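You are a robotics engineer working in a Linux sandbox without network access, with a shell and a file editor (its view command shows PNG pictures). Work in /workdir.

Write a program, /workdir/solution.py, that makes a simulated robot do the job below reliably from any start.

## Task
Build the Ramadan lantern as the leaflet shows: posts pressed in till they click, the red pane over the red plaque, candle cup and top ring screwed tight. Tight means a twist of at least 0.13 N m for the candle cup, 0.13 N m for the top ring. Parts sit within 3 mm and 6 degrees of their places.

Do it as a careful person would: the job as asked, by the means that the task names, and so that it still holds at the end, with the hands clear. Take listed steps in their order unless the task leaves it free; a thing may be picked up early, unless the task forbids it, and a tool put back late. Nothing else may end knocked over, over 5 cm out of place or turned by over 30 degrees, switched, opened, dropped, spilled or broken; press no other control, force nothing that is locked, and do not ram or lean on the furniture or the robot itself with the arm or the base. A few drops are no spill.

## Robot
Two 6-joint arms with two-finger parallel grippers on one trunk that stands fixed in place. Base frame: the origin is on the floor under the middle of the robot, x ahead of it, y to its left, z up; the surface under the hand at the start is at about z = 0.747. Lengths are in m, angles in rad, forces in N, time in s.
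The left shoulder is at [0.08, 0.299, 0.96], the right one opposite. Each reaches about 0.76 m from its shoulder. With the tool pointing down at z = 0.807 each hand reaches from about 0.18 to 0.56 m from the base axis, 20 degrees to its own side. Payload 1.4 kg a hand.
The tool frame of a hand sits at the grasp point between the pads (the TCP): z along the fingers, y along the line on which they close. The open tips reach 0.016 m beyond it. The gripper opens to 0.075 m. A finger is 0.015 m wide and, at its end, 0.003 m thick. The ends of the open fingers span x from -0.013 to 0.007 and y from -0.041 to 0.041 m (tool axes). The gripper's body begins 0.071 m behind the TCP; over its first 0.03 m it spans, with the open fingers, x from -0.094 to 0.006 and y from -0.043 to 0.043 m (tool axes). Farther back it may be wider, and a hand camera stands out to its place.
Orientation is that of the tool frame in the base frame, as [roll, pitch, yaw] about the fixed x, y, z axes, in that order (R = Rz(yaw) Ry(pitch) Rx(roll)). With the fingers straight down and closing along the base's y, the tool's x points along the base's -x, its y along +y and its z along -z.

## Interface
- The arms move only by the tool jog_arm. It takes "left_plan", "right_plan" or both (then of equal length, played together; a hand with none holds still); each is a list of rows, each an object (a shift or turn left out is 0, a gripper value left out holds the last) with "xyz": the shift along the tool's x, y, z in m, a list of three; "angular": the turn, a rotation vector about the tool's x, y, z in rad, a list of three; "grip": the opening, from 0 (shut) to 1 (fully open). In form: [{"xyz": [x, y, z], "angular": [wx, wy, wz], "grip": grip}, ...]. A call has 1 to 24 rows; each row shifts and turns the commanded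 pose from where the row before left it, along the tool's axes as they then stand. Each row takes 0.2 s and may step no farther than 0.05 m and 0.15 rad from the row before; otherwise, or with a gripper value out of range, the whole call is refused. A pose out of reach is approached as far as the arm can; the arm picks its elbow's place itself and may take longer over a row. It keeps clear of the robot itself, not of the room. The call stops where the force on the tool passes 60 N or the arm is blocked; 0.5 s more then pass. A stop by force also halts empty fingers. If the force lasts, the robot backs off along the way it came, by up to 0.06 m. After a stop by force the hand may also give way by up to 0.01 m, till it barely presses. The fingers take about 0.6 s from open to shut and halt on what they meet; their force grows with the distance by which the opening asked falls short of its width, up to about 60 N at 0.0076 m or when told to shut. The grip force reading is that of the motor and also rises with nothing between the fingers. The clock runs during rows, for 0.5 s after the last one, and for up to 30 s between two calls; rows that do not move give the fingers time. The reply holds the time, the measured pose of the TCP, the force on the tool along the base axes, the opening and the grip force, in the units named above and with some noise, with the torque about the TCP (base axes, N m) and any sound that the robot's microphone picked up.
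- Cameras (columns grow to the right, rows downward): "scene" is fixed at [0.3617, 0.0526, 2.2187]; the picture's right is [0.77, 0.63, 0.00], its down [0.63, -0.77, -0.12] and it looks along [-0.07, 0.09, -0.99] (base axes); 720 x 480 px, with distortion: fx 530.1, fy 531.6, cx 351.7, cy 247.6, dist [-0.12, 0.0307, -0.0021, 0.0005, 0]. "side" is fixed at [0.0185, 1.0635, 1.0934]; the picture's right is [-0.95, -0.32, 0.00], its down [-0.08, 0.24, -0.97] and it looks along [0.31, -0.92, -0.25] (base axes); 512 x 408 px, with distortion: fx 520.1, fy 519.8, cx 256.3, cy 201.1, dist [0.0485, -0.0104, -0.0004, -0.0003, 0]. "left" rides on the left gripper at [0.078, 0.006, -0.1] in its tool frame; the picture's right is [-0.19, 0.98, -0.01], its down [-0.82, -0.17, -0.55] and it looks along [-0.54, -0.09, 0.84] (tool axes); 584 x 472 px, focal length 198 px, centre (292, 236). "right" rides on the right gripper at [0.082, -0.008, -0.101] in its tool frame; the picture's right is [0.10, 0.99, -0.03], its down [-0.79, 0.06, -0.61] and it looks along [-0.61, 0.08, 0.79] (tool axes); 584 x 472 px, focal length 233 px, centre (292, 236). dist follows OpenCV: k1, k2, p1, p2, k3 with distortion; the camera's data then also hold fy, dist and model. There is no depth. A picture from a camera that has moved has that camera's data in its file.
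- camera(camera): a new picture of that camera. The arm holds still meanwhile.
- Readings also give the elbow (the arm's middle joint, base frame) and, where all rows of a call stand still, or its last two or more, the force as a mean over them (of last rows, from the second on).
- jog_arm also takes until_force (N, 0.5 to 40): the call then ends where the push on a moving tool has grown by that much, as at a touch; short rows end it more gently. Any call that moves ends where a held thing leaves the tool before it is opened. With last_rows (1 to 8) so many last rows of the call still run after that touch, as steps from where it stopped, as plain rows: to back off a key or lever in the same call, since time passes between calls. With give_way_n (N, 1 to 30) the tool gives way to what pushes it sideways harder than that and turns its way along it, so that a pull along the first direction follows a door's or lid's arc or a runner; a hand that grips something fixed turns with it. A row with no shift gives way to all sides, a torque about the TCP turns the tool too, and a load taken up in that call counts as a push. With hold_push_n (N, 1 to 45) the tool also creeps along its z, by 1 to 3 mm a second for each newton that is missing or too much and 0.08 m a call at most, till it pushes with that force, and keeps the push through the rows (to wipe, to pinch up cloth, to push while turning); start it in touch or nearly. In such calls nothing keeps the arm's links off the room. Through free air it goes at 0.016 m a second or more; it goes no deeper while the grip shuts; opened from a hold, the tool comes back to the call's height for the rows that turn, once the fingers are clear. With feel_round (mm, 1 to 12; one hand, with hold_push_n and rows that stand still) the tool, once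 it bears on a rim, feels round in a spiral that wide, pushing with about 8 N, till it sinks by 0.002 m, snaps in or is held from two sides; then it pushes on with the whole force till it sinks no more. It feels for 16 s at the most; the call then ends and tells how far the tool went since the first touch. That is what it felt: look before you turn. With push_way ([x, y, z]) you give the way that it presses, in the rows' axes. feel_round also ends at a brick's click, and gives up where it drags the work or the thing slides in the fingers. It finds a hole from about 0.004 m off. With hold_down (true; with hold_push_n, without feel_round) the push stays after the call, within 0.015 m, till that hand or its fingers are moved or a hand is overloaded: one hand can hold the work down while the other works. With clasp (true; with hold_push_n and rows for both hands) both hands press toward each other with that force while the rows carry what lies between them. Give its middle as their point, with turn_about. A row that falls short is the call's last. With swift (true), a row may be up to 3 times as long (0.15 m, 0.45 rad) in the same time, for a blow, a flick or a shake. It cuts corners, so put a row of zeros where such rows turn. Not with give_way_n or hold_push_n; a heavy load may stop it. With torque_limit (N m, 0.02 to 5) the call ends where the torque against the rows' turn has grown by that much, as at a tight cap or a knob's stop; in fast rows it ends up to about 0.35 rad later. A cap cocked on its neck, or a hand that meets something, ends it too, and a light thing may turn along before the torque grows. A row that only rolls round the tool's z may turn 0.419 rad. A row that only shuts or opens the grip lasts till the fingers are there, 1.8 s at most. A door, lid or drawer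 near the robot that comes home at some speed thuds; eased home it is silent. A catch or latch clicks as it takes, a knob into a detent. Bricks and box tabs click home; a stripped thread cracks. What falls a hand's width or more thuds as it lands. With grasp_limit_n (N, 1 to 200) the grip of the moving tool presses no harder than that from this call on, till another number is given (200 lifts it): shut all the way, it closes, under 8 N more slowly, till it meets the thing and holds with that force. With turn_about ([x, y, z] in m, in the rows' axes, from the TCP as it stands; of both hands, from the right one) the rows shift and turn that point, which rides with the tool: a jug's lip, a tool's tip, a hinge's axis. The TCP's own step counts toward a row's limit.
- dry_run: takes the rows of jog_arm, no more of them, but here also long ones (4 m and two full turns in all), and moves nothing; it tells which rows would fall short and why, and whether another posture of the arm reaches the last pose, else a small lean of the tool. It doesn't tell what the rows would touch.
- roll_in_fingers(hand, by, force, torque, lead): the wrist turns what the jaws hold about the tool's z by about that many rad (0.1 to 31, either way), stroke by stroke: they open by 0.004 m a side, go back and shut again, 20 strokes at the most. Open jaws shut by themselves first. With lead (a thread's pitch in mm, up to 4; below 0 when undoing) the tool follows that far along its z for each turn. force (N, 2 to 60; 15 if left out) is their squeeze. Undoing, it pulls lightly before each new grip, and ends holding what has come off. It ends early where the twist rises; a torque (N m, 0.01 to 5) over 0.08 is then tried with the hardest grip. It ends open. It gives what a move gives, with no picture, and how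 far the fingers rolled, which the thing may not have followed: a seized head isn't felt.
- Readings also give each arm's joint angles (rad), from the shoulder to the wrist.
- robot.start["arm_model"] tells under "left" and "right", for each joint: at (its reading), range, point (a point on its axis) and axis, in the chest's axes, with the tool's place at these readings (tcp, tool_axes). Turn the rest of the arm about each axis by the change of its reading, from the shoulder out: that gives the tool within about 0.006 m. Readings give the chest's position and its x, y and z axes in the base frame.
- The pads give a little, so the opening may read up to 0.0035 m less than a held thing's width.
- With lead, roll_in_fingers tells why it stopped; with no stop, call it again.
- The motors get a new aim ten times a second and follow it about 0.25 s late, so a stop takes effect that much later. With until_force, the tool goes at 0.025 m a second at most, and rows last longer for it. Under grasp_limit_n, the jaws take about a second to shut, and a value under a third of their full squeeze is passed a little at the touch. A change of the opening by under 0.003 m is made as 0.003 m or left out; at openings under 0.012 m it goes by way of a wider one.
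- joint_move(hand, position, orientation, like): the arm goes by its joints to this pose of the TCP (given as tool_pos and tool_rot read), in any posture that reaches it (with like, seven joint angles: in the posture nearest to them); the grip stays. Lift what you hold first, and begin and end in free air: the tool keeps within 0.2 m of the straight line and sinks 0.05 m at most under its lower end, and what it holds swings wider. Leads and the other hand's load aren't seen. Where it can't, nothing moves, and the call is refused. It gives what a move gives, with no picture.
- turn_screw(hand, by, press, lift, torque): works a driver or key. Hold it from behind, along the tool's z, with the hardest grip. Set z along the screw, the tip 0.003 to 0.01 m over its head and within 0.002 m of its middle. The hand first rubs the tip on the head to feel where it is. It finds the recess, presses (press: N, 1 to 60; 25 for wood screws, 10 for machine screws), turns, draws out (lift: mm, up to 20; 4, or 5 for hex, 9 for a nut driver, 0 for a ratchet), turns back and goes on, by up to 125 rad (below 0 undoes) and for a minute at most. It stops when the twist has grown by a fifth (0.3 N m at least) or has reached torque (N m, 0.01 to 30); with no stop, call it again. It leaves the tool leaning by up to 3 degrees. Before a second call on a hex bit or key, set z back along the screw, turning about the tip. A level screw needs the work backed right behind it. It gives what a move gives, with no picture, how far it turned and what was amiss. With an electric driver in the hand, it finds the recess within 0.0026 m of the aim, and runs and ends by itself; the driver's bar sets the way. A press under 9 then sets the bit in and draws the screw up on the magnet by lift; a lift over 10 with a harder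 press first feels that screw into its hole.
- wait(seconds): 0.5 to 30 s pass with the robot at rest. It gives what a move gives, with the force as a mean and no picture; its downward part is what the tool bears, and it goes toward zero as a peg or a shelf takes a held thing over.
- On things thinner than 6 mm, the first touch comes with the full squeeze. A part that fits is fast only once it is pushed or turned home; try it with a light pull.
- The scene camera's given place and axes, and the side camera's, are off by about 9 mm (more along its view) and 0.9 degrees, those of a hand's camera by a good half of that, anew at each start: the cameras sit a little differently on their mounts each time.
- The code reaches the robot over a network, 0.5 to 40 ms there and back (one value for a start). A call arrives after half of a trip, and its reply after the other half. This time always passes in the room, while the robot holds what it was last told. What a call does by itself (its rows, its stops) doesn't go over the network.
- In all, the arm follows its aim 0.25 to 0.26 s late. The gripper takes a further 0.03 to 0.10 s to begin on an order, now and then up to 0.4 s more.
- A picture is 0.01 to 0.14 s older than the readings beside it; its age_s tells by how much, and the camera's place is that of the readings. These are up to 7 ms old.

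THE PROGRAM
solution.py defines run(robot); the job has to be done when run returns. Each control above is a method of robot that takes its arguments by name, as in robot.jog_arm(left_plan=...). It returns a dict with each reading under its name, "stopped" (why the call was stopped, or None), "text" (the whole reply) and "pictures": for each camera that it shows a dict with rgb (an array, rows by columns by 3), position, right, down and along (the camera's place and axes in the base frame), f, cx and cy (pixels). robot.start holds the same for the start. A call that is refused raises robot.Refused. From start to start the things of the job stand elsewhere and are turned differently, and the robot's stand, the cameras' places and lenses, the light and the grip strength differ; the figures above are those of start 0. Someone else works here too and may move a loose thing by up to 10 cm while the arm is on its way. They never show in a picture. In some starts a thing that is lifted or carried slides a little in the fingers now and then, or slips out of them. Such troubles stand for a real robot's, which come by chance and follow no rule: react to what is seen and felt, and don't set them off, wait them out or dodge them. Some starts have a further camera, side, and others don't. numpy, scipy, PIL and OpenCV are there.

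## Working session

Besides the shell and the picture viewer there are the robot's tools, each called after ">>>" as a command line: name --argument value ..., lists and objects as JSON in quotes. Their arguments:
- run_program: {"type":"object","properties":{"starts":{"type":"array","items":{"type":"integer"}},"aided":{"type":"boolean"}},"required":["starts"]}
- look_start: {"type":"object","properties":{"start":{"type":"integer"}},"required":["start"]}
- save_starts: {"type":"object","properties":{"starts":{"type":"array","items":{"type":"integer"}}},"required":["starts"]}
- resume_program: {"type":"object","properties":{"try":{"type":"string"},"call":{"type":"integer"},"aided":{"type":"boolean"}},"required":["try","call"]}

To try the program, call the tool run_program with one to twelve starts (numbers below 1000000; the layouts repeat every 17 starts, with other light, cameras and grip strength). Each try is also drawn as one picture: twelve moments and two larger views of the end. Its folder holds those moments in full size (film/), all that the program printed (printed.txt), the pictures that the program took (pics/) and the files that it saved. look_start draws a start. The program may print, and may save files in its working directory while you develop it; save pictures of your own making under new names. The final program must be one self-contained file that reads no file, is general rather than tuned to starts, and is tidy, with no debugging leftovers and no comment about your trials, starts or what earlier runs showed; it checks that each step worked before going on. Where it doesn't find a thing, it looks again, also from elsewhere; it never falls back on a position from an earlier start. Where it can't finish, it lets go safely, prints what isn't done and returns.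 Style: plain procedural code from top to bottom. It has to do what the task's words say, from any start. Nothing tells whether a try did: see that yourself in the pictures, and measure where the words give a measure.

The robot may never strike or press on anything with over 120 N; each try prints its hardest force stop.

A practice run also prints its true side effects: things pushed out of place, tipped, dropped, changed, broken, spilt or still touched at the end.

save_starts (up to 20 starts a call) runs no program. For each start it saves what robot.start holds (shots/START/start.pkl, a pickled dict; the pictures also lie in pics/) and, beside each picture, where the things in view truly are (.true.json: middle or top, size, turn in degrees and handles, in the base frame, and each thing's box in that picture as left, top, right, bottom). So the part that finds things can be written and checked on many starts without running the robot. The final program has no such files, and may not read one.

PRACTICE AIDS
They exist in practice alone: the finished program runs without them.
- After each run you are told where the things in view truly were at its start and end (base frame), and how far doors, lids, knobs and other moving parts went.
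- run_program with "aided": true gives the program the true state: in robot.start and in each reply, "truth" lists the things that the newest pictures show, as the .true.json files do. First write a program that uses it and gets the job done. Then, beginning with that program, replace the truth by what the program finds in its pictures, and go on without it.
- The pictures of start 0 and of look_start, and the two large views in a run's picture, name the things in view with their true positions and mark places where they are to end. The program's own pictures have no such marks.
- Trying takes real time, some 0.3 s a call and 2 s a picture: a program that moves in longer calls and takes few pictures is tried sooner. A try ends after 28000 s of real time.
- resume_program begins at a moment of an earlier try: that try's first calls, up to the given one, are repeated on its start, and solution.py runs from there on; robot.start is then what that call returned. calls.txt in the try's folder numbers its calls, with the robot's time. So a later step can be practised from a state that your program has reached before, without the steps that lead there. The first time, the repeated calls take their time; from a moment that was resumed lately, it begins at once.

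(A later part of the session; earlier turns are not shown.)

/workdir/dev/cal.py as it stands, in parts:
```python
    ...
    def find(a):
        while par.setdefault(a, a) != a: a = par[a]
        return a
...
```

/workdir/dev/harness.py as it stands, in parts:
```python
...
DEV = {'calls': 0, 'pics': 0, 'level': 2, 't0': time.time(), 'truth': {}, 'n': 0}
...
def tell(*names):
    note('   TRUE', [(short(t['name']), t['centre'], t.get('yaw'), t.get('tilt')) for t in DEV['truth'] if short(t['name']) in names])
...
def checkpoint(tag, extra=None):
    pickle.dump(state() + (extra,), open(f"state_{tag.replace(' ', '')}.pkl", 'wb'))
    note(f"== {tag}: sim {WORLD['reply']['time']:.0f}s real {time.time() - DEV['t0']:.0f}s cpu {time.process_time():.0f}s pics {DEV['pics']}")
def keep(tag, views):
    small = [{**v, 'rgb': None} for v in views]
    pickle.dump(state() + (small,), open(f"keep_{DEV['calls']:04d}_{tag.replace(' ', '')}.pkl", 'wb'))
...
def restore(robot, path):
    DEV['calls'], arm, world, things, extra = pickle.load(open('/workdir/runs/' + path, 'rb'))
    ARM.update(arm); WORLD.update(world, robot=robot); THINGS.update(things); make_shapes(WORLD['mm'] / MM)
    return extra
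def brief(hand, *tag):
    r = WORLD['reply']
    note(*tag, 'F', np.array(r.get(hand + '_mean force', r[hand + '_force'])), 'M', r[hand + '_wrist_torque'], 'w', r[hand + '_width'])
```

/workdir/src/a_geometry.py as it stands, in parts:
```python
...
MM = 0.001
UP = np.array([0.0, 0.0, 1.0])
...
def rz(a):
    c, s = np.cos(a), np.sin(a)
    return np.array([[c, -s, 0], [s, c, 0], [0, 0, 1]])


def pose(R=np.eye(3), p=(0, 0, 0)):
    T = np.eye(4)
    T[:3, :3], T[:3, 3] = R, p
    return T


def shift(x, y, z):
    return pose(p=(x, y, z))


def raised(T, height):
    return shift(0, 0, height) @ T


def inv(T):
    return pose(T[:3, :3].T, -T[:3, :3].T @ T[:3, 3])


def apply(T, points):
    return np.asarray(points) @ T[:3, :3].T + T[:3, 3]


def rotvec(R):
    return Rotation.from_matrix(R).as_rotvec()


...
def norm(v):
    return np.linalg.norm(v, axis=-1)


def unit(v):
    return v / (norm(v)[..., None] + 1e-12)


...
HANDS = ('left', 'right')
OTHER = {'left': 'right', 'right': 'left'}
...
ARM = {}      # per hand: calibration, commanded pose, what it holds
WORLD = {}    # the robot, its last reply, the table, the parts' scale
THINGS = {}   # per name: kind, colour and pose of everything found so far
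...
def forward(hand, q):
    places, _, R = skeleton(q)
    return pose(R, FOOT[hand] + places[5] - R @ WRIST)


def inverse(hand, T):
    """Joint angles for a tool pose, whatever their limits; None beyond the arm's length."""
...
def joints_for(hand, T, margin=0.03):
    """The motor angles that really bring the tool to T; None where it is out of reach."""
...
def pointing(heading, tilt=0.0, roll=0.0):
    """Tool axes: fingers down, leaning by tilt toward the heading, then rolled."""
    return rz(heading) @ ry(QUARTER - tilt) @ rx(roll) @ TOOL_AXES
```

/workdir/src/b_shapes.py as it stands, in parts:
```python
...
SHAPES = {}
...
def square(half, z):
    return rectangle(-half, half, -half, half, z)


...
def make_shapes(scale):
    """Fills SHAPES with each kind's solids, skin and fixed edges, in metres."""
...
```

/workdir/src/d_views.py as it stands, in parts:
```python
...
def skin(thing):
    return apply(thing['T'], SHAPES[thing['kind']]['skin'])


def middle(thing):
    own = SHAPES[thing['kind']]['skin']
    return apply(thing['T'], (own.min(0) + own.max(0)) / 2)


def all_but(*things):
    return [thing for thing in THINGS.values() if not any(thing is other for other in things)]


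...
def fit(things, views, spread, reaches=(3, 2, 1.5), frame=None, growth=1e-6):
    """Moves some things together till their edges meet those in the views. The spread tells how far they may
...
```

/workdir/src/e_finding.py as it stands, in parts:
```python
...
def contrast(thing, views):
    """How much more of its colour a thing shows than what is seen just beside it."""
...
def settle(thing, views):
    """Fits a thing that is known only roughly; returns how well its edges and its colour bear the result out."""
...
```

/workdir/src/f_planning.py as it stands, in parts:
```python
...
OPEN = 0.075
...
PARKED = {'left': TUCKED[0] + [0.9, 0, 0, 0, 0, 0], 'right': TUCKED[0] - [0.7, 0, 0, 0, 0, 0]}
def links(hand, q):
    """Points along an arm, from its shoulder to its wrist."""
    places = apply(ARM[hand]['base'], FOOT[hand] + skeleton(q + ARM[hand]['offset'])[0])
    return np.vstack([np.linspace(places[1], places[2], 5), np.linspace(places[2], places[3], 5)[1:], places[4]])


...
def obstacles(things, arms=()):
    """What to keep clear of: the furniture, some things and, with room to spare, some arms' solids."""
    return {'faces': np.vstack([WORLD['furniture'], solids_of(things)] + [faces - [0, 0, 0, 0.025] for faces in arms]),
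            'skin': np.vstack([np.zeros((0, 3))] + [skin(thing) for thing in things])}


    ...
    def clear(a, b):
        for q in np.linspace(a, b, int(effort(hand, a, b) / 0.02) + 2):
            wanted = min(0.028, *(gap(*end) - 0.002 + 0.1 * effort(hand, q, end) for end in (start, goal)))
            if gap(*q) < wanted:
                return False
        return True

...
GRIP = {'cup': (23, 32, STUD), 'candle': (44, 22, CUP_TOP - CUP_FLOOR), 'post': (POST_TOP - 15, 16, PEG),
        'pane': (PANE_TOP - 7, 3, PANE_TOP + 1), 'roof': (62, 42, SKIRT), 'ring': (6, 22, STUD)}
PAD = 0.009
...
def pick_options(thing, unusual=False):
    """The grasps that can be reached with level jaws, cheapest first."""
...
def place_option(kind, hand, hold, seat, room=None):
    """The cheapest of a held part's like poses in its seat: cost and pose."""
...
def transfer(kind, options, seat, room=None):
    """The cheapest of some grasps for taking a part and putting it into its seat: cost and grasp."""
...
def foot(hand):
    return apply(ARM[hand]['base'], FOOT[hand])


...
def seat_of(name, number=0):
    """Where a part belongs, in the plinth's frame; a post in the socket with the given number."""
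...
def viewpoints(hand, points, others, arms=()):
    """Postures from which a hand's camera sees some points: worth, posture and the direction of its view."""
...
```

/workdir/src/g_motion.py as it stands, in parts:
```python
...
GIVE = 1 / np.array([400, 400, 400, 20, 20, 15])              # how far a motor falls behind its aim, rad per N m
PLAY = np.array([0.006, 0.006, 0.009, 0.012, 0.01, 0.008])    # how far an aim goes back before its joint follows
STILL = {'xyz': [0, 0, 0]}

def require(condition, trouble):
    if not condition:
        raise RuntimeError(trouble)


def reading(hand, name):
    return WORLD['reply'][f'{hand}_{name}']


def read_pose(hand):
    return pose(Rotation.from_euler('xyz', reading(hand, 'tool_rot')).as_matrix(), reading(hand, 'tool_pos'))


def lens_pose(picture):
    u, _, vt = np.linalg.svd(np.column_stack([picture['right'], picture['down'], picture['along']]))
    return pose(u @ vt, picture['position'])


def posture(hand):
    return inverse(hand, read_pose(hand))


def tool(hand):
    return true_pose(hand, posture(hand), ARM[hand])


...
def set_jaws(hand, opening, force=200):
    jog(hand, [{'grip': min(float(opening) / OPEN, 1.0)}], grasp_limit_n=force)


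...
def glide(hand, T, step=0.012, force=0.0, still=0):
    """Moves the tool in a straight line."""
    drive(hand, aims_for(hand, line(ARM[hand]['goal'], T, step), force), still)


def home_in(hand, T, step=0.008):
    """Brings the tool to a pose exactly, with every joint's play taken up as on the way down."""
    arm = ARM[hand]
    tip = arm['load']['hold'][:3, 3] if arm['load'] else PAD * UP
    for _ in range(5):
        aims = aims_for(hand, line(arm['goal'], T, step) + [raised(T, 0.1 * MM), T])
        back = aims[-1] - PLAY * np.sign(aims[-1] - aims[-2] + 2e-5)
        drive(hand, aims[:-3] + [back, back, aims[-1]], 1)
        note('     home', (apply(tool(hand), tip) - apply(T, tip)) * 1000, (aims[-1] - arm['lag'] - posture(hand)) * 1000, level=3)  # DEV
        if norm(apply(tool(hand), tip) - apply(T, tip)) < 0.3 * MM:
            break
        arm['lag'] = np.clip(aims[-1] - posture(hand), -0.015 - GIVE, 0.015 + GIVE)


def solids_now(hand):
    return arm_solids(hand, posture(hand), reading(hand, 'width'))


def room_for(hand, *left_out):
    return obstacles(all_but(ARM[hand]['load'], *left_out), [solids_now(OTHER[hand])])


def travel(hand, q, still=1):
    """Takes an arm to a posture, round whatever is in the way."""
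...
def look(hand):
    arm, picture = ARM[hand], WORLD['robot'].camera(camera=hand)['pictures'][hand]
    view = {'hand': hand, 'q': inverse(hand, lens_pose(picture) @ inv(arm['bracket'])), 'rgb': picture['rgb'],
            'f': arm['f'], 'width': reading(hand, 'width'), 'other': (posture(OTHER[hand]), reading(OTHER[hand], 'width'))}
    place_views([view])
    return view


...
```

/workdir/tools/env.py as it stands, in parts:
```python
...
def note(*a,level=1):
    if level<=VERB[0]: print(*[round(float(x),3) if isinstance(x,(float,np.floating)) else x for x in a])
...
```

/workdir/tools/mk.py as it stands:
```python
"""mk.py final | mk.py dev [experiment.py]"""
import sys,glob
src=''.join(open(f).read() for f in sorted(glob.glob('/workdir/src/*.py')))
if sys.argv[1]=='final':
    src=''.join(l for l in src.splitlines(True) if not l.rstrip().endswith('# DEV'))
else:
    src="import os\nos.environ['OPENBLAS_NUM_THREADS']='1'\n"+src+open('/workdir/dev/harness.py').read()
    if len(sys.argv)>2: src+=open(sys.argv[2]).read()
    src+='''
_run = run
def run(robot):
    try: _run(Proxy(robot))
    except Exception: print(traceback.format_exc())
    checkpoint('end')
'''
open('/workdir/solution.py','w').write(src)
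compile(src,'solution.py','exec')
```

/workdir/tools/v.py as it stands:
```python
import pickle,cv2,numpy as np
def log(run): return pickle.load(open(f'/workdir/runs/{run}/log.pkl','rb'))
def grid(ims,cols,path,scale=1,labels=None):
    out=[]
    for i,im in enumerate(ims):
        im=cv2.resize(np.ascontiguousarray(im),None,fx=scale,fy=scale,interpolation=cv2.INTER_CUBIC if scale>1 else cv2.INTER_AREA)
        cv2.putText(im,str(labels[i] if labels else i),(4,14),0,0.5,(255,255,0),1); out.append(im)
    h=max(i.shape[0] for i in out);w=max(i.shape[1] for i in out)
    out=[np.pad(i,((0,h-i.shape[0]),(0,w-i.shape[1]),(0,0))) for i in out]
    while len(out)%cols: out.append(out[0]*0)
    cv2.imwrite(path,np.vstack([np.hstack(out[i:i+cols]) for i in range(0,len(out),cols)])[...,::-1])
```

```bash
cd /workdir && cat > /tmp/nz.py <<'EOF'
exec(open('/workdir/tools/env.py').read())
for run in ('012_start0','013_start0','005_start0'):
  try: log=pickle.load(open(f'runs/{run}/log.pkl','rb'))
  except Exception as e: print(e);continue
  for h in HANDS:
    A=[];B=[];C=[]
    for e in log:
        if e['cam']!=h: continue
        r=e['read'];T=pose(Rotation.from_euler('xyz',r[h+'_tool_rot']).as_matrix(),r[h+'_tool_pos'])
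        j=r[h+'_joint angles'];s=-1 if h=='left' else 1
        q=np.array([s*j[0],j[1],j[3],j[4],j[5]-np.pi/2,s*j[6]])
        L=lens_pose(e['pic']);A.append(inv(T)@L);B.append(inv(forward(h,q))@L);C.append(inverse(h,T)-q)
    if len(A)<3: continue
    for nm,X in (('tool',A),('joints',B)):
        X=np.array(X);print(run,h,nm,len(X),X[:,:3,3].std(0)*1000,rotvec(X[0,:3,:3].T@X[:,:3,:3]).std(0)*1000)
    print('   q diff',np.mean(C,0)*1000,np.std(C,0)*1000)
rec=pickle.load(open('runs/013_start0/rec.pkl','rb'))
for tag,aim,r in rec:
    j=r['left_joint angles'];s=-1;q=np.array([s*j[0],j[1],j[3],j[4],j[5]-np.pi/2,s*j[6]])
    print(tag,(inverse('left',aim)-q)*1000, r['left_mean force'])
EOF
python3 /tmp/nz.py
```

```text
012_start0 left tool 20 [0.15 0.2  0.16] [0.98 0.75 0.81]
012_start0 left joints 20 [0.23 0.2  0.18] [1.03 0.82 0.72]
   q diff [-0.12  0.07  0.22 -0.13 -0.06 -0.36] [0.73 0.96 0.98 1.18 1.26 0.73]
012_start0 right tool 5 [0.02 0.03 0.  ] [0.01 0.03 0.  ]
012_start0 right joints 5 [0.03 0.03 0.  ] [0.01 0.03 0.  ]
   q diff [ -0.27   0.29  -0.3    0.74 172.57  -0.82] [0. 0. 0. 0. 0. 0.]
013_start0 right tool 14 [0.01 0.02 0.  ] [0.01 0.03 0.04]
013_start0 right joints 14 [0. 0. 0.] [0.01 0.03 0.04]
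   q diff [ -0.2    0.08  -0.51  -1.46 733.28   0.64] [0.04 0.09 0.12 0.04 0.01 0.04]
005_start0 left tool 13 [0.16 0.15 0.14] [0.76 0.76 0.88]
005_start0 left joints 13 [0.29 0.25 0.19] [1.3  0.57 0.73]
   q diff [ 0.23 -0.37  0.34 -0.4   0.14 -0.46] [0.69 0.66 1.19 1.1  1.04 0.96]
005_start0 right tool 29 [0.18 0.26 0.2 ] [1.05 0.75 0.75]
005_start0 right joints 29 [29.39 21.82 48.23] [418.63 308.77 167.09]
   q diff [  -0.27   -0.18   -0.27    0.25 -132.32   -0.12] [  0.9    0.76   1.3    0.96 548.6    1.18]
free [ 1.53  5.99 -8.35  2.81 -1.57  1.03] [0.27, 0.33, 1.11]
press [ 3.52  5.76 -7.45  3.19 -1.57  1.03] [0.14, 0.48, 1.47]
press [ 1.52  5.12 -4.48  0.9  -1.57  1.02] [-0.22, 0.03, 1.61]
press [ 1.52  7.24 -5.41 -1.26 -1.57  1.02] [-0.21, 0.07, 4.43]
press [ 1.51 12.43 -3.48 -8.36 -1.57  1.01] [-0.24, -0.23, 9.72]
press [  1.51  15.71   1.32 -20.41  -1.57   1.01] [-1.32, -0.22, 16.03]
press [  3.51  22.06   2.98 -28.4   -3.57   1.01] [-0.79, 0.14, 20.42]
free [ 1.7   3.96 -5.92  3.6  -1.57  1.2 ] [-0.71, 0.08, -1.33]
free [ 1.21  2.8   2.03 -3.82 -4.71 -0.39] [-0.02, 0.03, 1.53]
press [ 1.21  2.92  0.34 -7.17 -4.71 -0.39] [-0.84, -0.19, 1.39]
press [ 1.2   3.91 -1.45 -4.32 -4.7  -0.39] [-1.34, -0.21, 1.62]
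press [  1.2    9.78  -1.21 -10.38  -4.7   -0.4 ] [-2.51, 0.11, 10.48]
press [  0.2   16.75  -0.12 -19.41  -2.7   -0.4 ] [-6.05, 0.01, 20.23]
press [  0.2   24.83   2.82 -31.38  -2.7   -0.4 ] [-7.78, 0.65, 29.49]
press [  1.2   25.01   3.61 -41.31  -2.7   -0.4 ] [-8.65, 1.06, 31.66]
free [ 1.29  1.41 -5.61  0.91 -2.74 -0.31] [0.92, -0.14, -1.7]
free [-0.38  6.34 -5.07  2.85 -3.96  3.49] [0.3, 0.08, 1.49]
press [ 1.62  7.08 -6.64  2.76 -3.96  3.49] [-0.67, 0.26, 1.03]
press [ 3.63  7.14 -9.34  6.45 -3.96  3.5 ] [-0.05, 0.12, 1.69]
press [ 1.63 12.31 -8.03 -1.99 -3.96  3.5 ] [-4.03, 0.53, 10.24]
press [  1.64  19.57  -5.87 -11.38  -3.96   3.5 ] [-4.82, 1.04, 18.4]
press [  1.64  25.93  -2.85 -22.72   1.04   5.51] [-4.82, 2.26, 25.82]
press [  1.64  28.39  -0.97 -34.02   1.04   5.51] [-5.56, 2.7, 30.77]
free [-0.53  5.67 -9.19  4.39 -0.92  1.33] [0.33, 0.22, -1.55]
small [ 0.42  8.61 -9.65  4.19 -1.16  2.3 ] [-2.86, 0.03, -0.86]
small [ 0.26  9.15 -5.91  1.26 -0.61  2.1 ] [-0.46, 0.13, 1.14]
small [-0.67  6.03 -6.46 -1.72 -0.88  1.19] [2.5, 0.3, 0.71]
small [ 0.5   9.25 -8.88  3.8  -1.18  2.38] [-1.89, 0.0, -0.84]
small [-1.46  5.51 -5.34  0.04 -1.19  2.42] [1.8, -0.42, 0.41]
small [ 0.78  5.2  -9.58  5.05 -0.75  2.64] [0.36, 0.28, -2.02]
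small [-0.99  4.8  -4.82 -0.62 -1.31  2.9 ] [1.34, 0.11, 0.53]
small [  0.57   8.96 -10.3    0.93  -0.69   0.42] [-1.6, 0.34, 0.45]
small [-0.19  6.31 -5.57 -2.13 -1.52  3.71] [1.28, 0.01, 0.54]
small [-1.15  6.39 -9.81  1.11 -0.76  0.71] [1.98, 0.16, 0.63]
small [-0.93  9.19 -8.1   1.28 -1.33  2.96] [-2.6, 0.02, -0.75]
small [ -3.04   9.47 -11.43   3.67  -0.79   0.82] [-2.24, -0.19, -0.89]
```

```bash
cd /workdir && cat > dev/z2.py <<'EOF'
def run(robot):
    restore(robot, '017_start17/state_survey.pkl')
    h = 'left'; rng = np.random.default_rng(0)
    def rep(*tag):
        A, B = forward(h, ARM[h]['aim']), read_pose(h)
        note(*tag, (B[:3, 3] - A[:3, 3]) * 1000, rotvec(B[:3, :3] @ A[:3, :3].T) * 1000, (ARM[h]['aim'] - posture(h)) * 1000, reading(h, 'force'))
    for hd, tilt, p in [(-0.5, 0.25, [0.36, 0.2, 0.88])]:
        T = pose(pointing(hd, tilt), p); travel(h, joints_for(h, raised(T, 0.02)))
        glide(h, T); rep('start')
        for i in range(8):
            T = raised(T, -0.001); glide(h, T); rep('down 1')
        for i in range(6):
            T = raised(T, -0.0002); glide(h, T); rep('down .2')
        for i in range(5):
            T = raised(T, -0.004); glide(h, T, 0.0005); rep('down 4 slow')
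        for i in range(6):
            T = shift(0.0003, 0, 0) @ T; glide(h, T); rep('x .3')
        for i in range(6):
            T = shift(0, 0.0003, 0) @ T; glide(h, T); rep('y .3')
        for i in range(4):
            T = shift(0, 1e-6, 0) @ T; glide(h, T); rep('y 0')
        for i in range(5):
            glide(h, raised(T, 0.005), 0.005); rep('up'); glide(h, T, 0.001); rep('   down')
EOF
python3 tools/mk.py dev dev/z2.py
```

```text
(no output)
```

>>> resume_program --try "017_start17" --call 88

```text
start 17: the program ran to its end; ended at 187 s after 47 calls; force stops 0; side effects: none; picture: runs/018_start17/film.png
truly, at the start (base frame, m): lantern plinth middle [0.357, 0.129, 0.761], turned 100.0 degrees; lantern candle middle [0.394, -0.147, 0.788], turned -9.0 degrees; red glass pane middle [0.232, -0.193, 0.809], turned -107.0 degrees; blue glass pane middle [0.422, -0.215, 0.809], turned 86.0 degrees; yellow glass pane middle [0.331, -0.239, 0.809], turned 83.0 degrees; green glass pane middle [0.309, -0.222, 0.809], turned -100.0 degrees; lantern roof middle [0.287, -0.075, 0.8], turned 28.0 degrees; candle cup middle [0.265, 0.347, 0.773], turned -63.0 degrees; corner post middle [0.239, 0.555, 0.816], turned -89.0 degrees; corner post middle [0.242, 0.469, 0.815], turned -99.0 degrees; corner post middle [0.292, 0.574, 0.815], turned 98.0 degrees; corner post middle [0.328, 0.484, 0.815], turned 78.0 degrees; top ring middle [0.402, 0.587, 0.76], turned 19.0 degrees; post board middle [0.345, 0.463, 0.758], turned -89.0 degrees; pane board middle [0.355, -0.173, 0.762], turned -97.0 degrees; lantern leaflet middle [0.604, 0.169, 0.88], turned -89.0 degrees
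truly, at the end (base frame, m): lantern plinth middle [0.357, 0.129, 0.761], turned 100.0 degrees; lantern candle middle [0.394, -0.147, 0.788], turned -9.0 degrees; red glass pane middle [0.232, -0.193, 0.809], turned -107.0 degrees; blue glass pane middle [0.422, -0.215, 0.809], turned 86.0 degrees; yellow glass pane middle [0.331, -0.239, 0.809], turned 83.0 degrees; green glass pane middle [0.309, -0.222, 0.809], turned -100.0 degrees; lantern roof middle [0.287, -0.075, 0.8], turned 28.0 degrees; candle cup middle [0.265, 0.347, 0.773], turned -63.0 degrees; corner post middle [0.239, 0.555, 0.816], turned -89.0 degrees; corner post middle [0.242, 0.469, 0.815], turned -99.0 degrees; corner post middle [0.292, 0.574, 0.815], turned 98.0 degrees; corner post middle [0.328, 0.484, 0.815], turned 78.0 degrees; top ring middle [0.402, 0.587, 0.76], turned 19.0 degrees; lantern leaflet middle [0.604, 0.169, 0.88], turned -89.0 degrees; post board middle [0.345, 0.463, 0.758], turned -89.0 degrees; pane board middle [0.355, -0.173, 0.762], turned -97.0 degrees
   7.61 -10.26   2.56   1.9 ] [-2.5, 0.3, 1.7]
#113 x .3 [0.45 0.05 1.73] [-3.8   2.3   1.73] [-2.79  0.84  6.72 -8.59  4.44  0.24] [-2.7, 0.9, -0.2]
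#114 x .3 [0.65 0.04 0.73] [-2.87  4.08  2.74] [-2.74 -3.15  7.59 -7.38  3.8   1.14] [-3.5, 1.7, -0.7]
#115 x .3 [0.35 0.03 0.83] [-2.88  4.1   2.74] [-2.45 -1.99  6.54 -7.5   3.73  1.42] [-1.6, 0.7, -0.3]
#116 y .3 [ 0.35 -0.28  0.83] [-2.92  4.13  2.73] [-1.57 -2.3   6.94 -7.54  3.52  2.28] [-1.7, 0.4, 0.2]
#117 y .3 [ 0.34 -0.59  0.83] [-2.97  4.16  2.73] [-0.69 -2.61  7.34 -7.58  3.32  3.14] [-2.4, 0.1, -0.4]
#118 y .3 [0.54 0.1  0.73] [-3.96  2.43  3.72] [-3.08 -1.2   4.85 -4.65  4.13  1.93] [-0.7, 0.6, 0.4]
#119 y .3 [ 0.54 -0.21  0.73] [-4.01  2.46  3.72] [-2.2  -1.51  5.25 -4.7   3.92  2.79] [-0.1, -0.4, 0.2]
#120 y .3 [1.03 0.28 0.84] [-2.37  1.59  3.32] [-3.12 -2.21  6.61 -5.14  2.56  0.98] [-1.0, -0.5, 0.2]
#121 y .3 [ 1.03 -0.03  0.84] [-2.41  1.62  3.31] [-2.24 -2.52  7.01 -5.18  2.36  1.84] [-1.8, -0.3, 0.2]
#122 y 0 [ 1.03 -0.03  0.84] [-2.41  1.62  3.31] [-2.24 -2.52  7.01 -5.18  2.36  1.84] [-0.9, -0.5, 0.6]
#123 y 0 [ 1.03 -0.03  0.84] [-2.41  1.62  3.31] [-2.23 -2.52  7.01 -5.18  2.36  1.85] [-1.1, 0.8, -0.2]
#124 y 0 [ 1.03 -0.03  0.84] [-2.41  1.62  3.31] [-2.23 -2.53  7.01 -5.19  2.35  1.85] [0.1, 0.2, 0.9]
#125 y 0 [ 1.03 -0.04  0.84] [-2.41  1.62  3.31] [-2.23 -2.53  7.01 -5.19  2.35  1.85] [-1.8, -0.5, -0.3]
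#126 up [ 1.29 -0.04  0.32] [-2.4   1.67  3.31] [-2.46 -4.43  7.07 -3.4   2.42  1.63] [0.7, -0.9, -1.6]
#127    down [1.43 0.06 1.14] [-2.41  1.62  3.31] [-2.88 -3.22  9.24 -6.77  2.54  1.23] [1.1, -0.4, 0.7]
#128 up [ 1.69 -0.34 -0.18] [-2.4   1.67  2.31] [-1.96 -6.96  8.07 -1.9   2.57  1.14] [1.2, -0.4, -1.3]
#129    down [ 1.63 -0.04  1.24] [-2.41  1.63  2.31] [-2.79 -3.83 10.48 -7.46  2.81  0.35] [-0.1, -1.0, 0.5]
#130 up [ 1.99 -0.34  0.12] [-2.4   1.67  2.31] [-2.23 -7.44 10.01 -3.38  2.65  0.89] [0.2, -0.5, -1.6]
#131    down [0.73 0.46 1.54] [-2.42  1.62  4.31] [-3.4   0.25  6.6  -7.56  2.4   1.69] [0.5, -0.4, 0.9]
#132 up [ 1.19  0.16 -0.18] [-2.4   1.67  1.31] [-2.99 -4.83  5.38 -1.49  3.16 -0.8 ] [-1.1, 0.2, -1.3]
#133    down [0.73 0.36 1.14] [-2.41  1.63  1.31] [-3.17 -0.66  5.99 -6.24  3.2  -0.97] [-2.5, -0.5, 1.2]
#134 up [ 1.09  0.26 -0.48] [-2.4   1.67  1.31] [-3.19 -4.92  4.16 -0.2   3.21 -1.  ] [-0.6, 0.4, -1.4]
#135    down [0.83 0.06 1.04] [-2.41  1.63  1.31] [-2.38 -1.46  6.56 -5.95  2.98 -0.22] [-0.7, -0.3, 0.1]
#135 == end: sim 186s real 115s cpu 1s pics 0
```

```bash
cd /workdir && cat $(ls -td runs/*/ | head -1)printed.txt | cut -c1-200 | head -42
```

```text
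#90 start [-0.44  0.15  0.74] [-4.64  0.7   3.73] [-2.41  3.37 -1.11 -1.33  4.06  2.62] [-0.4, -0.2, 2.3]
#91 down 1 [-0.43  0.35  0.54] [-3.7   2.46  3.73] [-2.81  1.66  0.35 -3.08  3.82  2.12] [-0.1, -0.4, 0.9]
#92 down 1 [-0.62  0.35  0.94] [-3.7   2.45  3.73] [-2.64  2.91  0.56 -4.52  3.77  2.29] [-1.5, -0.3, 1.7]
#93 down 1 [-0.72  0.76  0.05] [-2.75  4.21  2.74] [-3.55  0.72 -0.37 -3.51  3.96  0.35] [0.4, -0.8, 0.9]
#94 down 1 [-0.51  0.36  0.55] [-3.34  1.11  1.03] [-2.41  2.88 -1.19 -1.75  3.76 -0.3 ] [-0.5, 0.4, 0.9]
#95 down 1 [-0.1   0.36  0.25] [-3.34  1.1   1.03] [-2.79  1.06 -0.26 -0.89  3.87 -0.66] [1.2, -0.1, 0.0]
#96 down 1 [ 0.    0.16 -0.24] [-3.34  1.09  1.03] [-2.3  -0.23 -0.83  1.01  3.73 -0.19] [-2.4, 0.4, 0.9]
#97 down 1 [-0.49  0.66  0.16] [-3.34  1.08  1.03] [-3.31  2.57 -2.51 -0.18  4.02 -1.17] [0.3, 0.1, 0.7]
#98 down 1 [-0.29  0.46  0.16] [-3.34  1.08  1.03] [-2.92  1.68 -1.4  -0.34  3.91 -0.79] [-0.3, 0.7, 1.8]
#99 down .2 [-0.28  0.46  0.46] [-3.34  1.08  1.03] [-2.92  2.13 -0.66 -1.54  3.91 -0.79] [-0.2, 0.4, 0.5]
#100 down .2 [-0.28  0.46  0.66] [-3.34  1.07  1.03] [-2.92  2.43 -0.16 -2.33  3.91 -0.79] [-0.4, -0.5, 0.5]
#101 down .2 [-0.28  0.46  0.86] [-3.34  1.07  1.03] [-2.92  2.73  0.33 -3.13  3.91 -0.79] [0.4, 0.1, 1.0]
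#102 down .2 [-0.98  0.56 -0.24] [-2.76  4.16  1.74] [-2.75  1.   -1.93 -2.19  4.02  0.15] [-2.8, 0.5, 0.5]
#103 down .2 [-0.98  0.56 -0.04] [-2.76  4.16  1.74] [-2.76  1.3  -1.44 -2.99  4.02  0.15] [-0.9, 0.3, 0.3]
#104 down .2 [-0.68  0.16 -0.13] [-3.71  2.4   1.74] [-2.06  1.32 -2.14 -0.28  4.17  0.93] [-0.4, 0.7, 1.3]
#105 down 4 slow [-0.25  0.06  0.58] [-3.72  2.37  1.74] [-2.17  0.92  1.44 -3.42  4.2   0.82] [-1.8, 0.9, -0.2]
#106 down 4 slow [0.18 0.57 0.69] [-3.73  2.33  1.74] [-4.04  0.23  2.8  -4.2   4.74 -0.97] [3.1, -1.7, 1.0]
#107 down 4 slow [-0.09 -0.03  0.4 ] [-1.94  3.61  0.04] [-1.38 -1.35  3.77 -5.3   3.21 -0.43] [-3.8, 1.6, -0.2]
#108 down 4 slow [0.44 0.07 0.82] [-3.75  2.27  0.74] [-2.85 -0.79  4.68 -4.98  4.68 -0.79] [0.2, 0.0, 0.7]
#109 down 4 slow [ 0.67 -0.43  2.33] [-3.75  2.23 -0.26] [ -1.62   0.73   9.54 -11.31   4.62  -0.57] [-2.1, 0.2, -0.2]
#110 x .3 [ 0.36 -0.43  2.33] [-3.77  2.25 -0.26] [ -1.33   1.72   8.29 -11.03   4.55  -0.29] [-1.3, 0.9, 0.2]
#111 x .3 [ 0.06 -0.44  2.33] [-3.78  2.27 -0.27] [ -1.04   2.7    7.04 -10.76   4.48  -0.  ] [-1.2, 0.7, 0.7]
#112 x .3 [ 0.16 -0.25  1.63] [-2.    3.59  2.03] [ -0.96  -0.02   7.61 -10.26   2.56   1.9 ] [-2.5, 0.3, 1.7]
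#113 x .3 [0.45 0.05 1.73] [-3.8   2.3   1.73] [-2.79  0.84  6.72 -8.59  4.44  0.24] [-2.7, 0.9, -0.2]
#114 x .3 [0.65 0.04 0.73] [-2.87  4.08  2.74] [-2.74 -3.15  7.59 -7.38  3.8   1.14] [-3.5, 1.7, -0.7]
#115 x .3 [0.35 0.03 0.83] [-2.88  4.1   2.74] [-2.45 -1.99  6.54 -7.5   3.73  1.42] [-1.6, 0.7, -0.3]
#116 y .3 [ 0.35 -0.28  0.83] [-2.92  4.13  2.73] [-1.57 -2.3   6.94 -7.54  3.52  2.28] [-1.7, 0.4, 0.2]
#117 y .3 [ 0.34 -0.59  0.83] [-2.97  4.16  2.73] [-0.69 -2.61  7.34 -7.58  3.32  3.14] [-2.4, 0.1, -0.4]
#118 y .3 [0.54 0.1  0.73] [-3.96  2.43  3.72] [-3.08 -1.2   4.85 -4.65  4.13  1.93] [-0.7, 0.6, 0.4]
#119 y .3 [ 0.54 -0.21  0.73] [-4.01  2.46  3.72] [-2.2  -1.51  5.25 -4.7   3.92  2.79] [-0.1, -0.4, 0.2]
#120 y .3 [1.03 0.28 0.84] [-2.37  1.59  3.32] [-3.12 -2.21  6.61 -5.14  2.56  0.98] [-1.0, -0.5, 0.2]
#121 y .3 [ 1.03 -0.03  0.84] [-2.41  1.62  3.31] [-2.24 -2.52  7.01 -5.18  2.36  1.84] [-1.8, -0.3, 0.2]
#122 y 0 [ 1.03 -0.03  0.84] [-2.41  1.62  3.31] [-2.24 -2.52  7.01 -5.18  2.36  1.84] [-0.9, -0.5, 0.6]
#123 y 0 [ 1.03 -0.03  0.84] [-2.41  1.62  3.31] [-2.23 -2.52  7.01 -5.18  2.36  1.85] [-1.1, 0.8, -0.2]
#124 y 0 [ 1.03 -0.03  0.84] [-2.41  1.62  3.31] [-2.23 -2.53  7.01 -5.19  2.35  1.85] [0.1, 0.2, 0.9]
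#125 y 0 [ 1.03 -0.04  0.84] [-2.41  1.62  3.31] [-2.23 -2.53  7.01 -5.19  2.35  1.85] [-1.8, -0.5, -0.3]
#126 up [ 1.29 -0.04  0.32] [-2.4   1.67  3.31] [-2.46 -4.43  7.07 -3.4   2.42  1.63] [0.7, -0.9, -1.6]
#127    down [1.43 0.06 1.14] [-2.41  1.62  3.31] [-2.88 -3.22  9.24 -6.77  2.54  1.23] [1.1, -0.4, 0.7]
#128 up [ 1.69 -0.34 -0.18] [-2.4   1.67  2.31] [-1.96 -6.96  8.07 -1.9   2.57  1.14] [1.2, -0.4, -1.3]
#129    down [ 1.63 -0.04  1.24] [-2.41  1.63  2.31] [-2.79 -3.83 10.48 -7.46  2.81  0.35] [-0.1, -1.0, 0.5]
#130 up [ 1.99 -0.34  0.12] [-2.4   1.67  2.31] [-2.23 -7.44 10.01 -3.38  2.65  0.89] [0.2, -0.5, -1.6]
#131    down [0.73 0.46 1.54] [-2.42  1.62  4.31] [-3.4   0.25  6.6  -7.56  2.4   1.69] [0.5, -0.4, 0.9]
```

```bash
cd /workdir && python3 - <<'EOF'
p='/workdir/src/g_motion.py';s=open(p).read()
a=s.index("def home_in");b=s.index("def solids_now")
s=s[:a]+'''def off_goal(hand):
    """How far the foot of the load, or the middle of the pads, is from where it should be."""
    tip = ARM[hand]['load']['hold'][:3, 3] if ARM[hand]['load'] else PAD * UP
    return apply(tool(hand), tip) - apply(ARM[hand]['goal'], tip)


def home_in(hand, T, tolerance=0.4 * MM):
    """Moves the tool in a straight line, then shifts the aims till it really is there."""
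    arm = ARM[hand]
    glide(hand, T, 0.008)
    for _ in range(6):
        note('     home', off_goal(hand) * 1000, level=3)  # DEV
        if norm(off_goal(hand) * [1, 1, 0.5]) < tolerance:
            break
        arm['lag'] = np.clip(arm['lag'] + 0.75 * (joints_for(hand, T, 0.0) - posture(hand)), -0.02 - GIVE, 0.02 + GIVE)
        glide(hand, T)


'''+s[b:]
s=s.replace("PLAY = np.array([0.006, 0.006, 0.009, 0.012, 0.01, 0.008])    # how far an aim goes back before its joint follows\n","")
s=s.replace("15])              #","15])   #")
open(p,'w').write(s)
EOF
cat > src/h_steps.py <<'EOF'


# ---------------------------------------------------------------- taking and placing

def park(hand):
    travel(hand, PARKED[hand], 0)


def nearer_hand(point):
    return min(HANDS, key=lambda hand: norm(point - foot(hand)))


def look_around(hand, points, others, count, known=()):
    """Views of some points from directions as unlike each other, and some known ones, as the hand can find."""
    options, views, known = viewpoints(hand, points, others, [solids_now(OTHER[hand])]), [], list(known)
    if reading(hand, 'width') < 0.07:
        set_jaws(hand, OPEN)
    while options and len(views) < count:
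        options.sort(key=lambda option: option[0] * min([0.9] + [norm(np.cross(option[2], way)) for way in known]))
        _, q, way = options.pop()
        travel(hand, q, 2)
        views.append(look(hand))
        known.append(way)
    return views


def look_closer(name):
    thing = THINGS[name]
    hand = nearer_hand(middle(thing))
    park(OTHER[hand])
    views = look_around(hand, skin(thing)[::3], all_but(thing), 3)
    before = thing['T']  # DEV
    score = settle(thing, views)
    note('closer', name, score, (thing['T'] - before)[:3, 3] * 1000, np.degrees(rotvec((thing['T'] @ inv(before))[:3, :3])))  # DEV
    keep('closer' + name, views)  # DEV
    require(score > 0.58, f'the {name} is not where it was')
    return thing


def rise(hand, height):
    """Lifts the tool straight up, as far as the arm allows."""
    T = ARM[hand]['goal']
    while height > 0 and joints_for(hand, raised(T, 0.005)) is not None:
        T, height = raised(T, 0.005), height - 0.005
    glide(hand, T)


def take(thing, option):
    hand, kind = option['hand'], thing['kind']
    park(OTHER[hand])
    set_jaws(hand, option['opening'])
    travel(hand, joints_for(hand, raised(thing['T'] @ option['at'], 0.035)), 2)
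    views = [look(hand)]
    before = thing['T']  # DEV
    score = fit([thing], views, (3, 3, 1, 0.3, 0.3, 1), (6, 4, 3, 2))[0]
    note('pregrasp', score, contrast(thing, views), (thing['T'] - before)[:3, 3] * 1000)  # DEV
    keep('pregrasp', views)  # DEV
    T = thing['T'] @ option['at']
    home_in(hand, raised(T, 0.028), 1.5 * MM)
    home_in(hand, T, 0.8 * MM)
    set_jaws(hand, 0, 30 if kind in ('pane', 'candle') else 200)
    brief(hand, 'gripped', GRIP[kind][1] * WORLD['mm'])  # DEV
    require(abs(reading(hand, 'width') + 0.0008 - GRIP[kind][1] * WORLD['mm']) < 0.003, f"the {thing['name']} isn't in the jaws")
    thing['hold'], ARM[hand]['load'] = option['hold'], thing
    glide(hand, raised(T, 0.03), 0.004)
    rise(hand, 0.1)


def register(views):
    """Fits the lantern to each view in turn, and moves the earlier views along with it."""
    plinth, scores = THINGS['plinth'], []
    for n, view in enumerate(views):
        before = plinth['T']
        scores.append(fit(WORLD['built'], [view], (3, 3, 2, 0.3, 0.3, 1.5), (6, 4, 3, 2, 1.5))[0])
        note('   lantern', view['hand'], scores[-1], (plinth['T'] - before)[:3, 3] * 1000, np.degrees(rotvec((plinth['T'] @ inv(before))[:3, :3])), level=2)  # DEV
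        for earlier in views[:n]:
            earlier['T'] = plinth['T'] @ inv(before) @ earlier['T']
    return scores


def measure(hand):
    """Measures with both cameras how the load lies in the hand and where the lantern stands."""
    thing, views = ARM[hand]['load'], [look(OTHER[hand]), look(hand)]
    register(views)
    pads = tool(hand) @ shift(0, 0, PAD)
    score = fit([thing], views, (2, 1.5, 2, 1.2, 3, 1.2), (6, 4, 3, 2, 1.5), pads)[0]
    D = inv(thing['hold']) @ inv(tool(hand)) @ thing['T']  # DEV
    note('   held', score, D[:3, 3] * 1000, np.degrees(rotvec(D[:3, :3])), level=2)  # DEV
    keep('measure', views)  # DEV
    thing['hold'] = inv(tool(hand)) @ thing['T']
    return score


def misfit(thing, seat):
    """Where a part's foot is, seen from its seat."""
    return (inv(THINGS['plinth']['T'] @ seat) @ thing['T'])[:3, 3]


def bring(hand, seat):
    """Carries the load over its seat and sets the other camera on it; returns the seat, turned as suits the hand."""
    thing, plinth = ARM[hand]['load'], THINGS['plinth']
    cost, T = place_option(thing['kind'], hand, thing['hold'], plinth['T'] @ seat, room_for(hand))
    require(cost < np.inf, f"the {thing['name']} can't be put in with this grip")
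    travel(hand, joints_for(hand, raised(T @ inv(thing['hold']), GRIP[thing['kind']][2] * WORLD['mm'] + 0.02)))
    points = apply(thing['T'], np.vstack([square(0.01, 0.01), square(0.01, -0.015), square(0.03, -0.01)]))
    own = unit(points.mean(0) - (tool(hand) @ ARM[hand]['mount'])[:3, 3])
    look_around(OTHER[hand], points, all_but(thing), 1, [own, UP])
    return inv(plinth['T']) @ T


def over(hand, seat, height):
    """The tool's pose that holds the load at a height over its seat."""
    return THINGS['plinth']['T'] @ raised(seat, height) @ inv(ARM[hand]['load']['hold'])


def start_in(hand, seat):
    """Sets the load into the mouth of its seat."""
    thing = ARM[hand]['load']
    mouth = GRIP[thing['kind']][2] * WORLD['mm']
    measure(hand)
    home_in(hand, over(hand, seat, mouth + 0.005), MM)
    for tries in range(10):
        measure(hand)
        note('   at', misfit(thing, seat) * 1000 - [0, 0, mouth * 1000])  # DEV
        aside = shift(*rz(2.4 * tries)[:, 0] * 0.5 * MM * np.sqrt(tries)) @ seat
        home_in(hand, over(hand, aside, mouth + 0.002))
        glide(hand, over(hand, aside, mouth - 0.005), MM, still=1)
        brief(hand, '   tap', misfit(thing, seat) * 1000 - [0, 0, mouth * 1000])  # DEV
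        measure(hand)
        note('   seen', misfit(thing, seat) * 1000 - [0, 0, mouth * 1000])  # DEV
        if misfit(thing, seat)[2] < mouth - 0.0025:
            return
        glide(hand, over(hand, seat, mouth + 0.004))
    require(False, f"the {thing['name']} doesn't go in")
EOF
cat > dev/z3.py <<'EOF'
def fetch(name, number=0):
    thing = look_closer(name); seat = seat_of(name, number)
    cost, option = transfer(thing['kind'], pick_options(thing), THINGS['plinth']['T'] @ seat, obstacles(all_but(thing)))
    note('option', cost, option['hand'], np.degrees(np.arctan2(-option['at'][2,0],-option['at'][2,2])))
    take(thing, option); h = option['hand']
    seat = bring(h, seat); checkpoint('over' + name, (h, seat)); start_in(h, seat); checkpoint('in' + name, (h, seat)); tell(thing['kind'], name, 'plinth')
    return h, seat
def run(robot):
    restore(robot, '017_start17/state_survey.pkl')
    fetch('cup')
EOF
python3 tools/mk.py dev dev/z3.py
```

```text
(no output)
```

>>> resume_program --try "017_start17" --call 88 --aided true

```text
start 17: the program ran to its end; ended at 143 s after 5 calls; force stops 0; side effects: none; picture: runs/019_start17/film.png
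truly, at the start (base frame, m): lantern plinth middle [0.357, 0.129, 0.761], turned 100.0 degrees; lantern candle middle [0.394, -0.147, 0.788], turned -9.0 degrees; red glass pane middle [0.232, -0.193, 0.809], turned -107.0 degrees; blue glass pane middle [0.422, -0.215, 0.809], turned 86.0 degrees; yellow glass pane middle [0.331, -0.239, 0.809], turned 83.0 degrees; green glass pane middle [0.309, -0.222, 0.809], turned -100.0 degrees; lantern roof middle [0.287, -0.075, 0.8], turned 28.0 degrees; candle cup middle [0.265, 0.347, 0.773], turned -63.0 degrees; corner post middle [0.239, 0.555, 0.816], turned -89.0 degrees; corner post middle [0.242, 0.469, 0.815], turned -99.0 degrees; corner post middle [0.292, 0.574, 0.815], turned 98.0 degrees; corner post middle [0.328, 0.484, 0.815], turned 78.0 degrees; top ring middle [0.402, 0.587, 0.76], turned 19.0 degrees; post board middle [0.345, 0.463, 0.758], turned -89.0 degrees; pane board middle [0.355, -0.173, 0.762], turned -97.0 degrees; lantern leaflet middle [0.604, 0.169, 0.88], turned -89.0 degrees
truly, at the end (base frame, m): lantern plinth middle [0.357, 0.129, 0.761], turned 100.0 degrees; lantern candle middle [0.394, -0.147, 0.788], turned -9.0 degrees; red glass pane middle [0.232, -0.193, 0.809], turned -107.0 degrees; blue glass pane middle [0.422, -0.215, 0.809], turned 86.0 degrees; yellow glass pane middle [0.331, -0.239, 0.809], turned 83.0 degrees; green glass pane middle [0.309, -0.222, 0.809], turned -100.0 degrees; lantern roof middle [0.287, -0.075, 0.8], turned 28.0 degrees; candle cup middle [0.265, 0.347, 0.773], turned -63.0 degrees; corner post middle [0.239, 0.555, 0.816], turned -89.0 degrees; corner post middle [0.242, 0.469, 0.815], turned -99.0 degrees; corner post middle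 [0.292, 0.574, 0.815], turned 98.0 degrees; corner post middle [0.328, 0.484, 0.815], turned 78.0 degrees; top ring middle [0.402, 0.587, 0.76], turned 19.0 degrees; post board middle [0.345, 0.463, 0.758], turned -89.0 degrees; lantern leaflet middle [0.604, 0.169, 0.88], turned -89.0 degrees; curd board middle [0.458, 0.375, 0.502], turned -87.0 degrees
#93    >> {'left hand out of reach, approached as far as the arm can': "row 6 (row 6: the arm would meet the robot's body; short by 0.007 m and 0.087 rad)"}
Traceback (most recent call last):
  File "solution.py", line 1561, in run
    try: _run(Proxy(robot))
         ~~~~^^^^^^^^^^^^^^
  File "solution.py", line 1557, in run
    fetch('cup')
    ~~~~~^^^^^^^
  File "solution.py", line 1549, in fetch
    thing = look_closer(name); seat = seat_of(name, number)
  File "solution.py", line 1405, in look_closer
    views = look_around(hand, skin(thing)[::3], all_but(thing), 3)
  File "solution.py", line 1395, in look_around
    travel(hand, q, 2)
    ~~~~~~^^^^^^^^^^^^
  File "solution.py", line 1319, in travel
    drive(hand, [b for a, b in zip([posture(hand), *way], way) if norm(b - a) > 1e-6], still)
    ~~~~~^^^^^^^^^^^^^^^^^^^^^^^^^^^^^^^^^^^^^^^^^^^^^^^^^^^^^^^^^^^^^^^^^^^^^^^^^^^^^^^^^^^^
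  File "solution.py", line 1259, in drive
    jog(hand, [{'xyz': D[:3, 3].tolist(), 'angular': rotvec(D[:3, :3]).tolist()} for D in steps] + [STILL] * still, **options)
    ~~~^^^^^^^^^^^^^^^^^^^^^^^^^^^^^^^^^^^^^^^^^^^^^^^^^^^^^^^^^^^^^^^^^^^^^^^^^^^^^^^^^^^^^^^^^^^^^^^^^^^^^^^^^^^^^^^^^^^^^^^
  File "solution.py", line 1246, in jog
    raise RuntimeError(f"the {hand} arm stopped: {reply['stopped'] or 'out of reach'}")
RuntimeError: the left arm stopped: out of reach

#93 == end: sim 143s real 8s cpu 1s pics 2
```

```bash
cd /workdir && cat >> tools/env.py <<'EOF'
def load_state(path):
    calls,arm,world,things,extra=pickle.load(open(path if path[0]=='/' or path.startswith('runs') else '/workdir/runs/'+path,'rb'))
    ARM.clear();SHAPES.clear();THINGS.clear();WORLD.clear();ARM.update(arm);WORLD.update(world);THINGS.update(things);make_shapes(WORLD['mm']/MM)
    return extra
def load_keep(path,first=0):
    views=load_state(path);d=os.path.dirname(path if path[0]=='/' or path.startswith('runs') else '/workdir/runs/'+path)
    for v in views: v['rgb']=cv2.imread(f"{d}/pics/{v['call']-first:03d}_{v['hand']}.png")[...,::-1].copy()
    return views
EOF
ls runs/019_start17 runs/019_start17/pics; cat runs/019_start17/calls.txt | tail -7; python3 - <<'EOF'
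exec(open('/workdir/tools/env.py').read())
load_state('019_start17/state_end.pkl')
print(posture('left'), read_pose('left'), tool('left'))
print(apply(read_pose('left')@ARM['left']['bracket'],[0,0,0]), links('left',posture('left')))
EOF
```

```text
runs/019_start17:
calls.txt
film
film.png
pics
printed.txt
solution.py
state_end.pkl

runs/019_start17/pics:
113_left.json
113_left.png
115_left.json
115_left.png
87 130.0 s camera
88 134.9 s jog_arm
89 138.2 s jog_arm
90 138.2 s camera
91 141.1 s jog_arm
92 141.1 s camera
93 142.9 s jog_arm
[-0.24 -0.13  2.5   0.7   0.35 -0.32] [[-0.98 -0.11  0.14  0.24]
 [-0.06  0.95  0.32  0.3 ]
 [-0.17  0.3  -0.94  0.85]
 [ 0.    0.    0.    1.  ]] [[-0.99 -0.1   0.11  0.23]
 [-0.05  0.94  0.34  0.31]
 [-0.14  0.33 -0.93  0.85]
 [ 0.    0.    0.    1.  ]]
[0.14 0.28 0.94] [[0.08 0.3  0.95]
 [0.07 0.3  1.02]
 [0.06 0.3  1.09]
 [0.05 0.3  1.15]
 [0.04 0.3  1.22]
 [0.09 0.29 1.18]
 [0.15 0.28 1.15]
 [0.2  0.26 1.12]
 [0.25 0.25 1.08]
 [0.25 0.25 1.01]]
```

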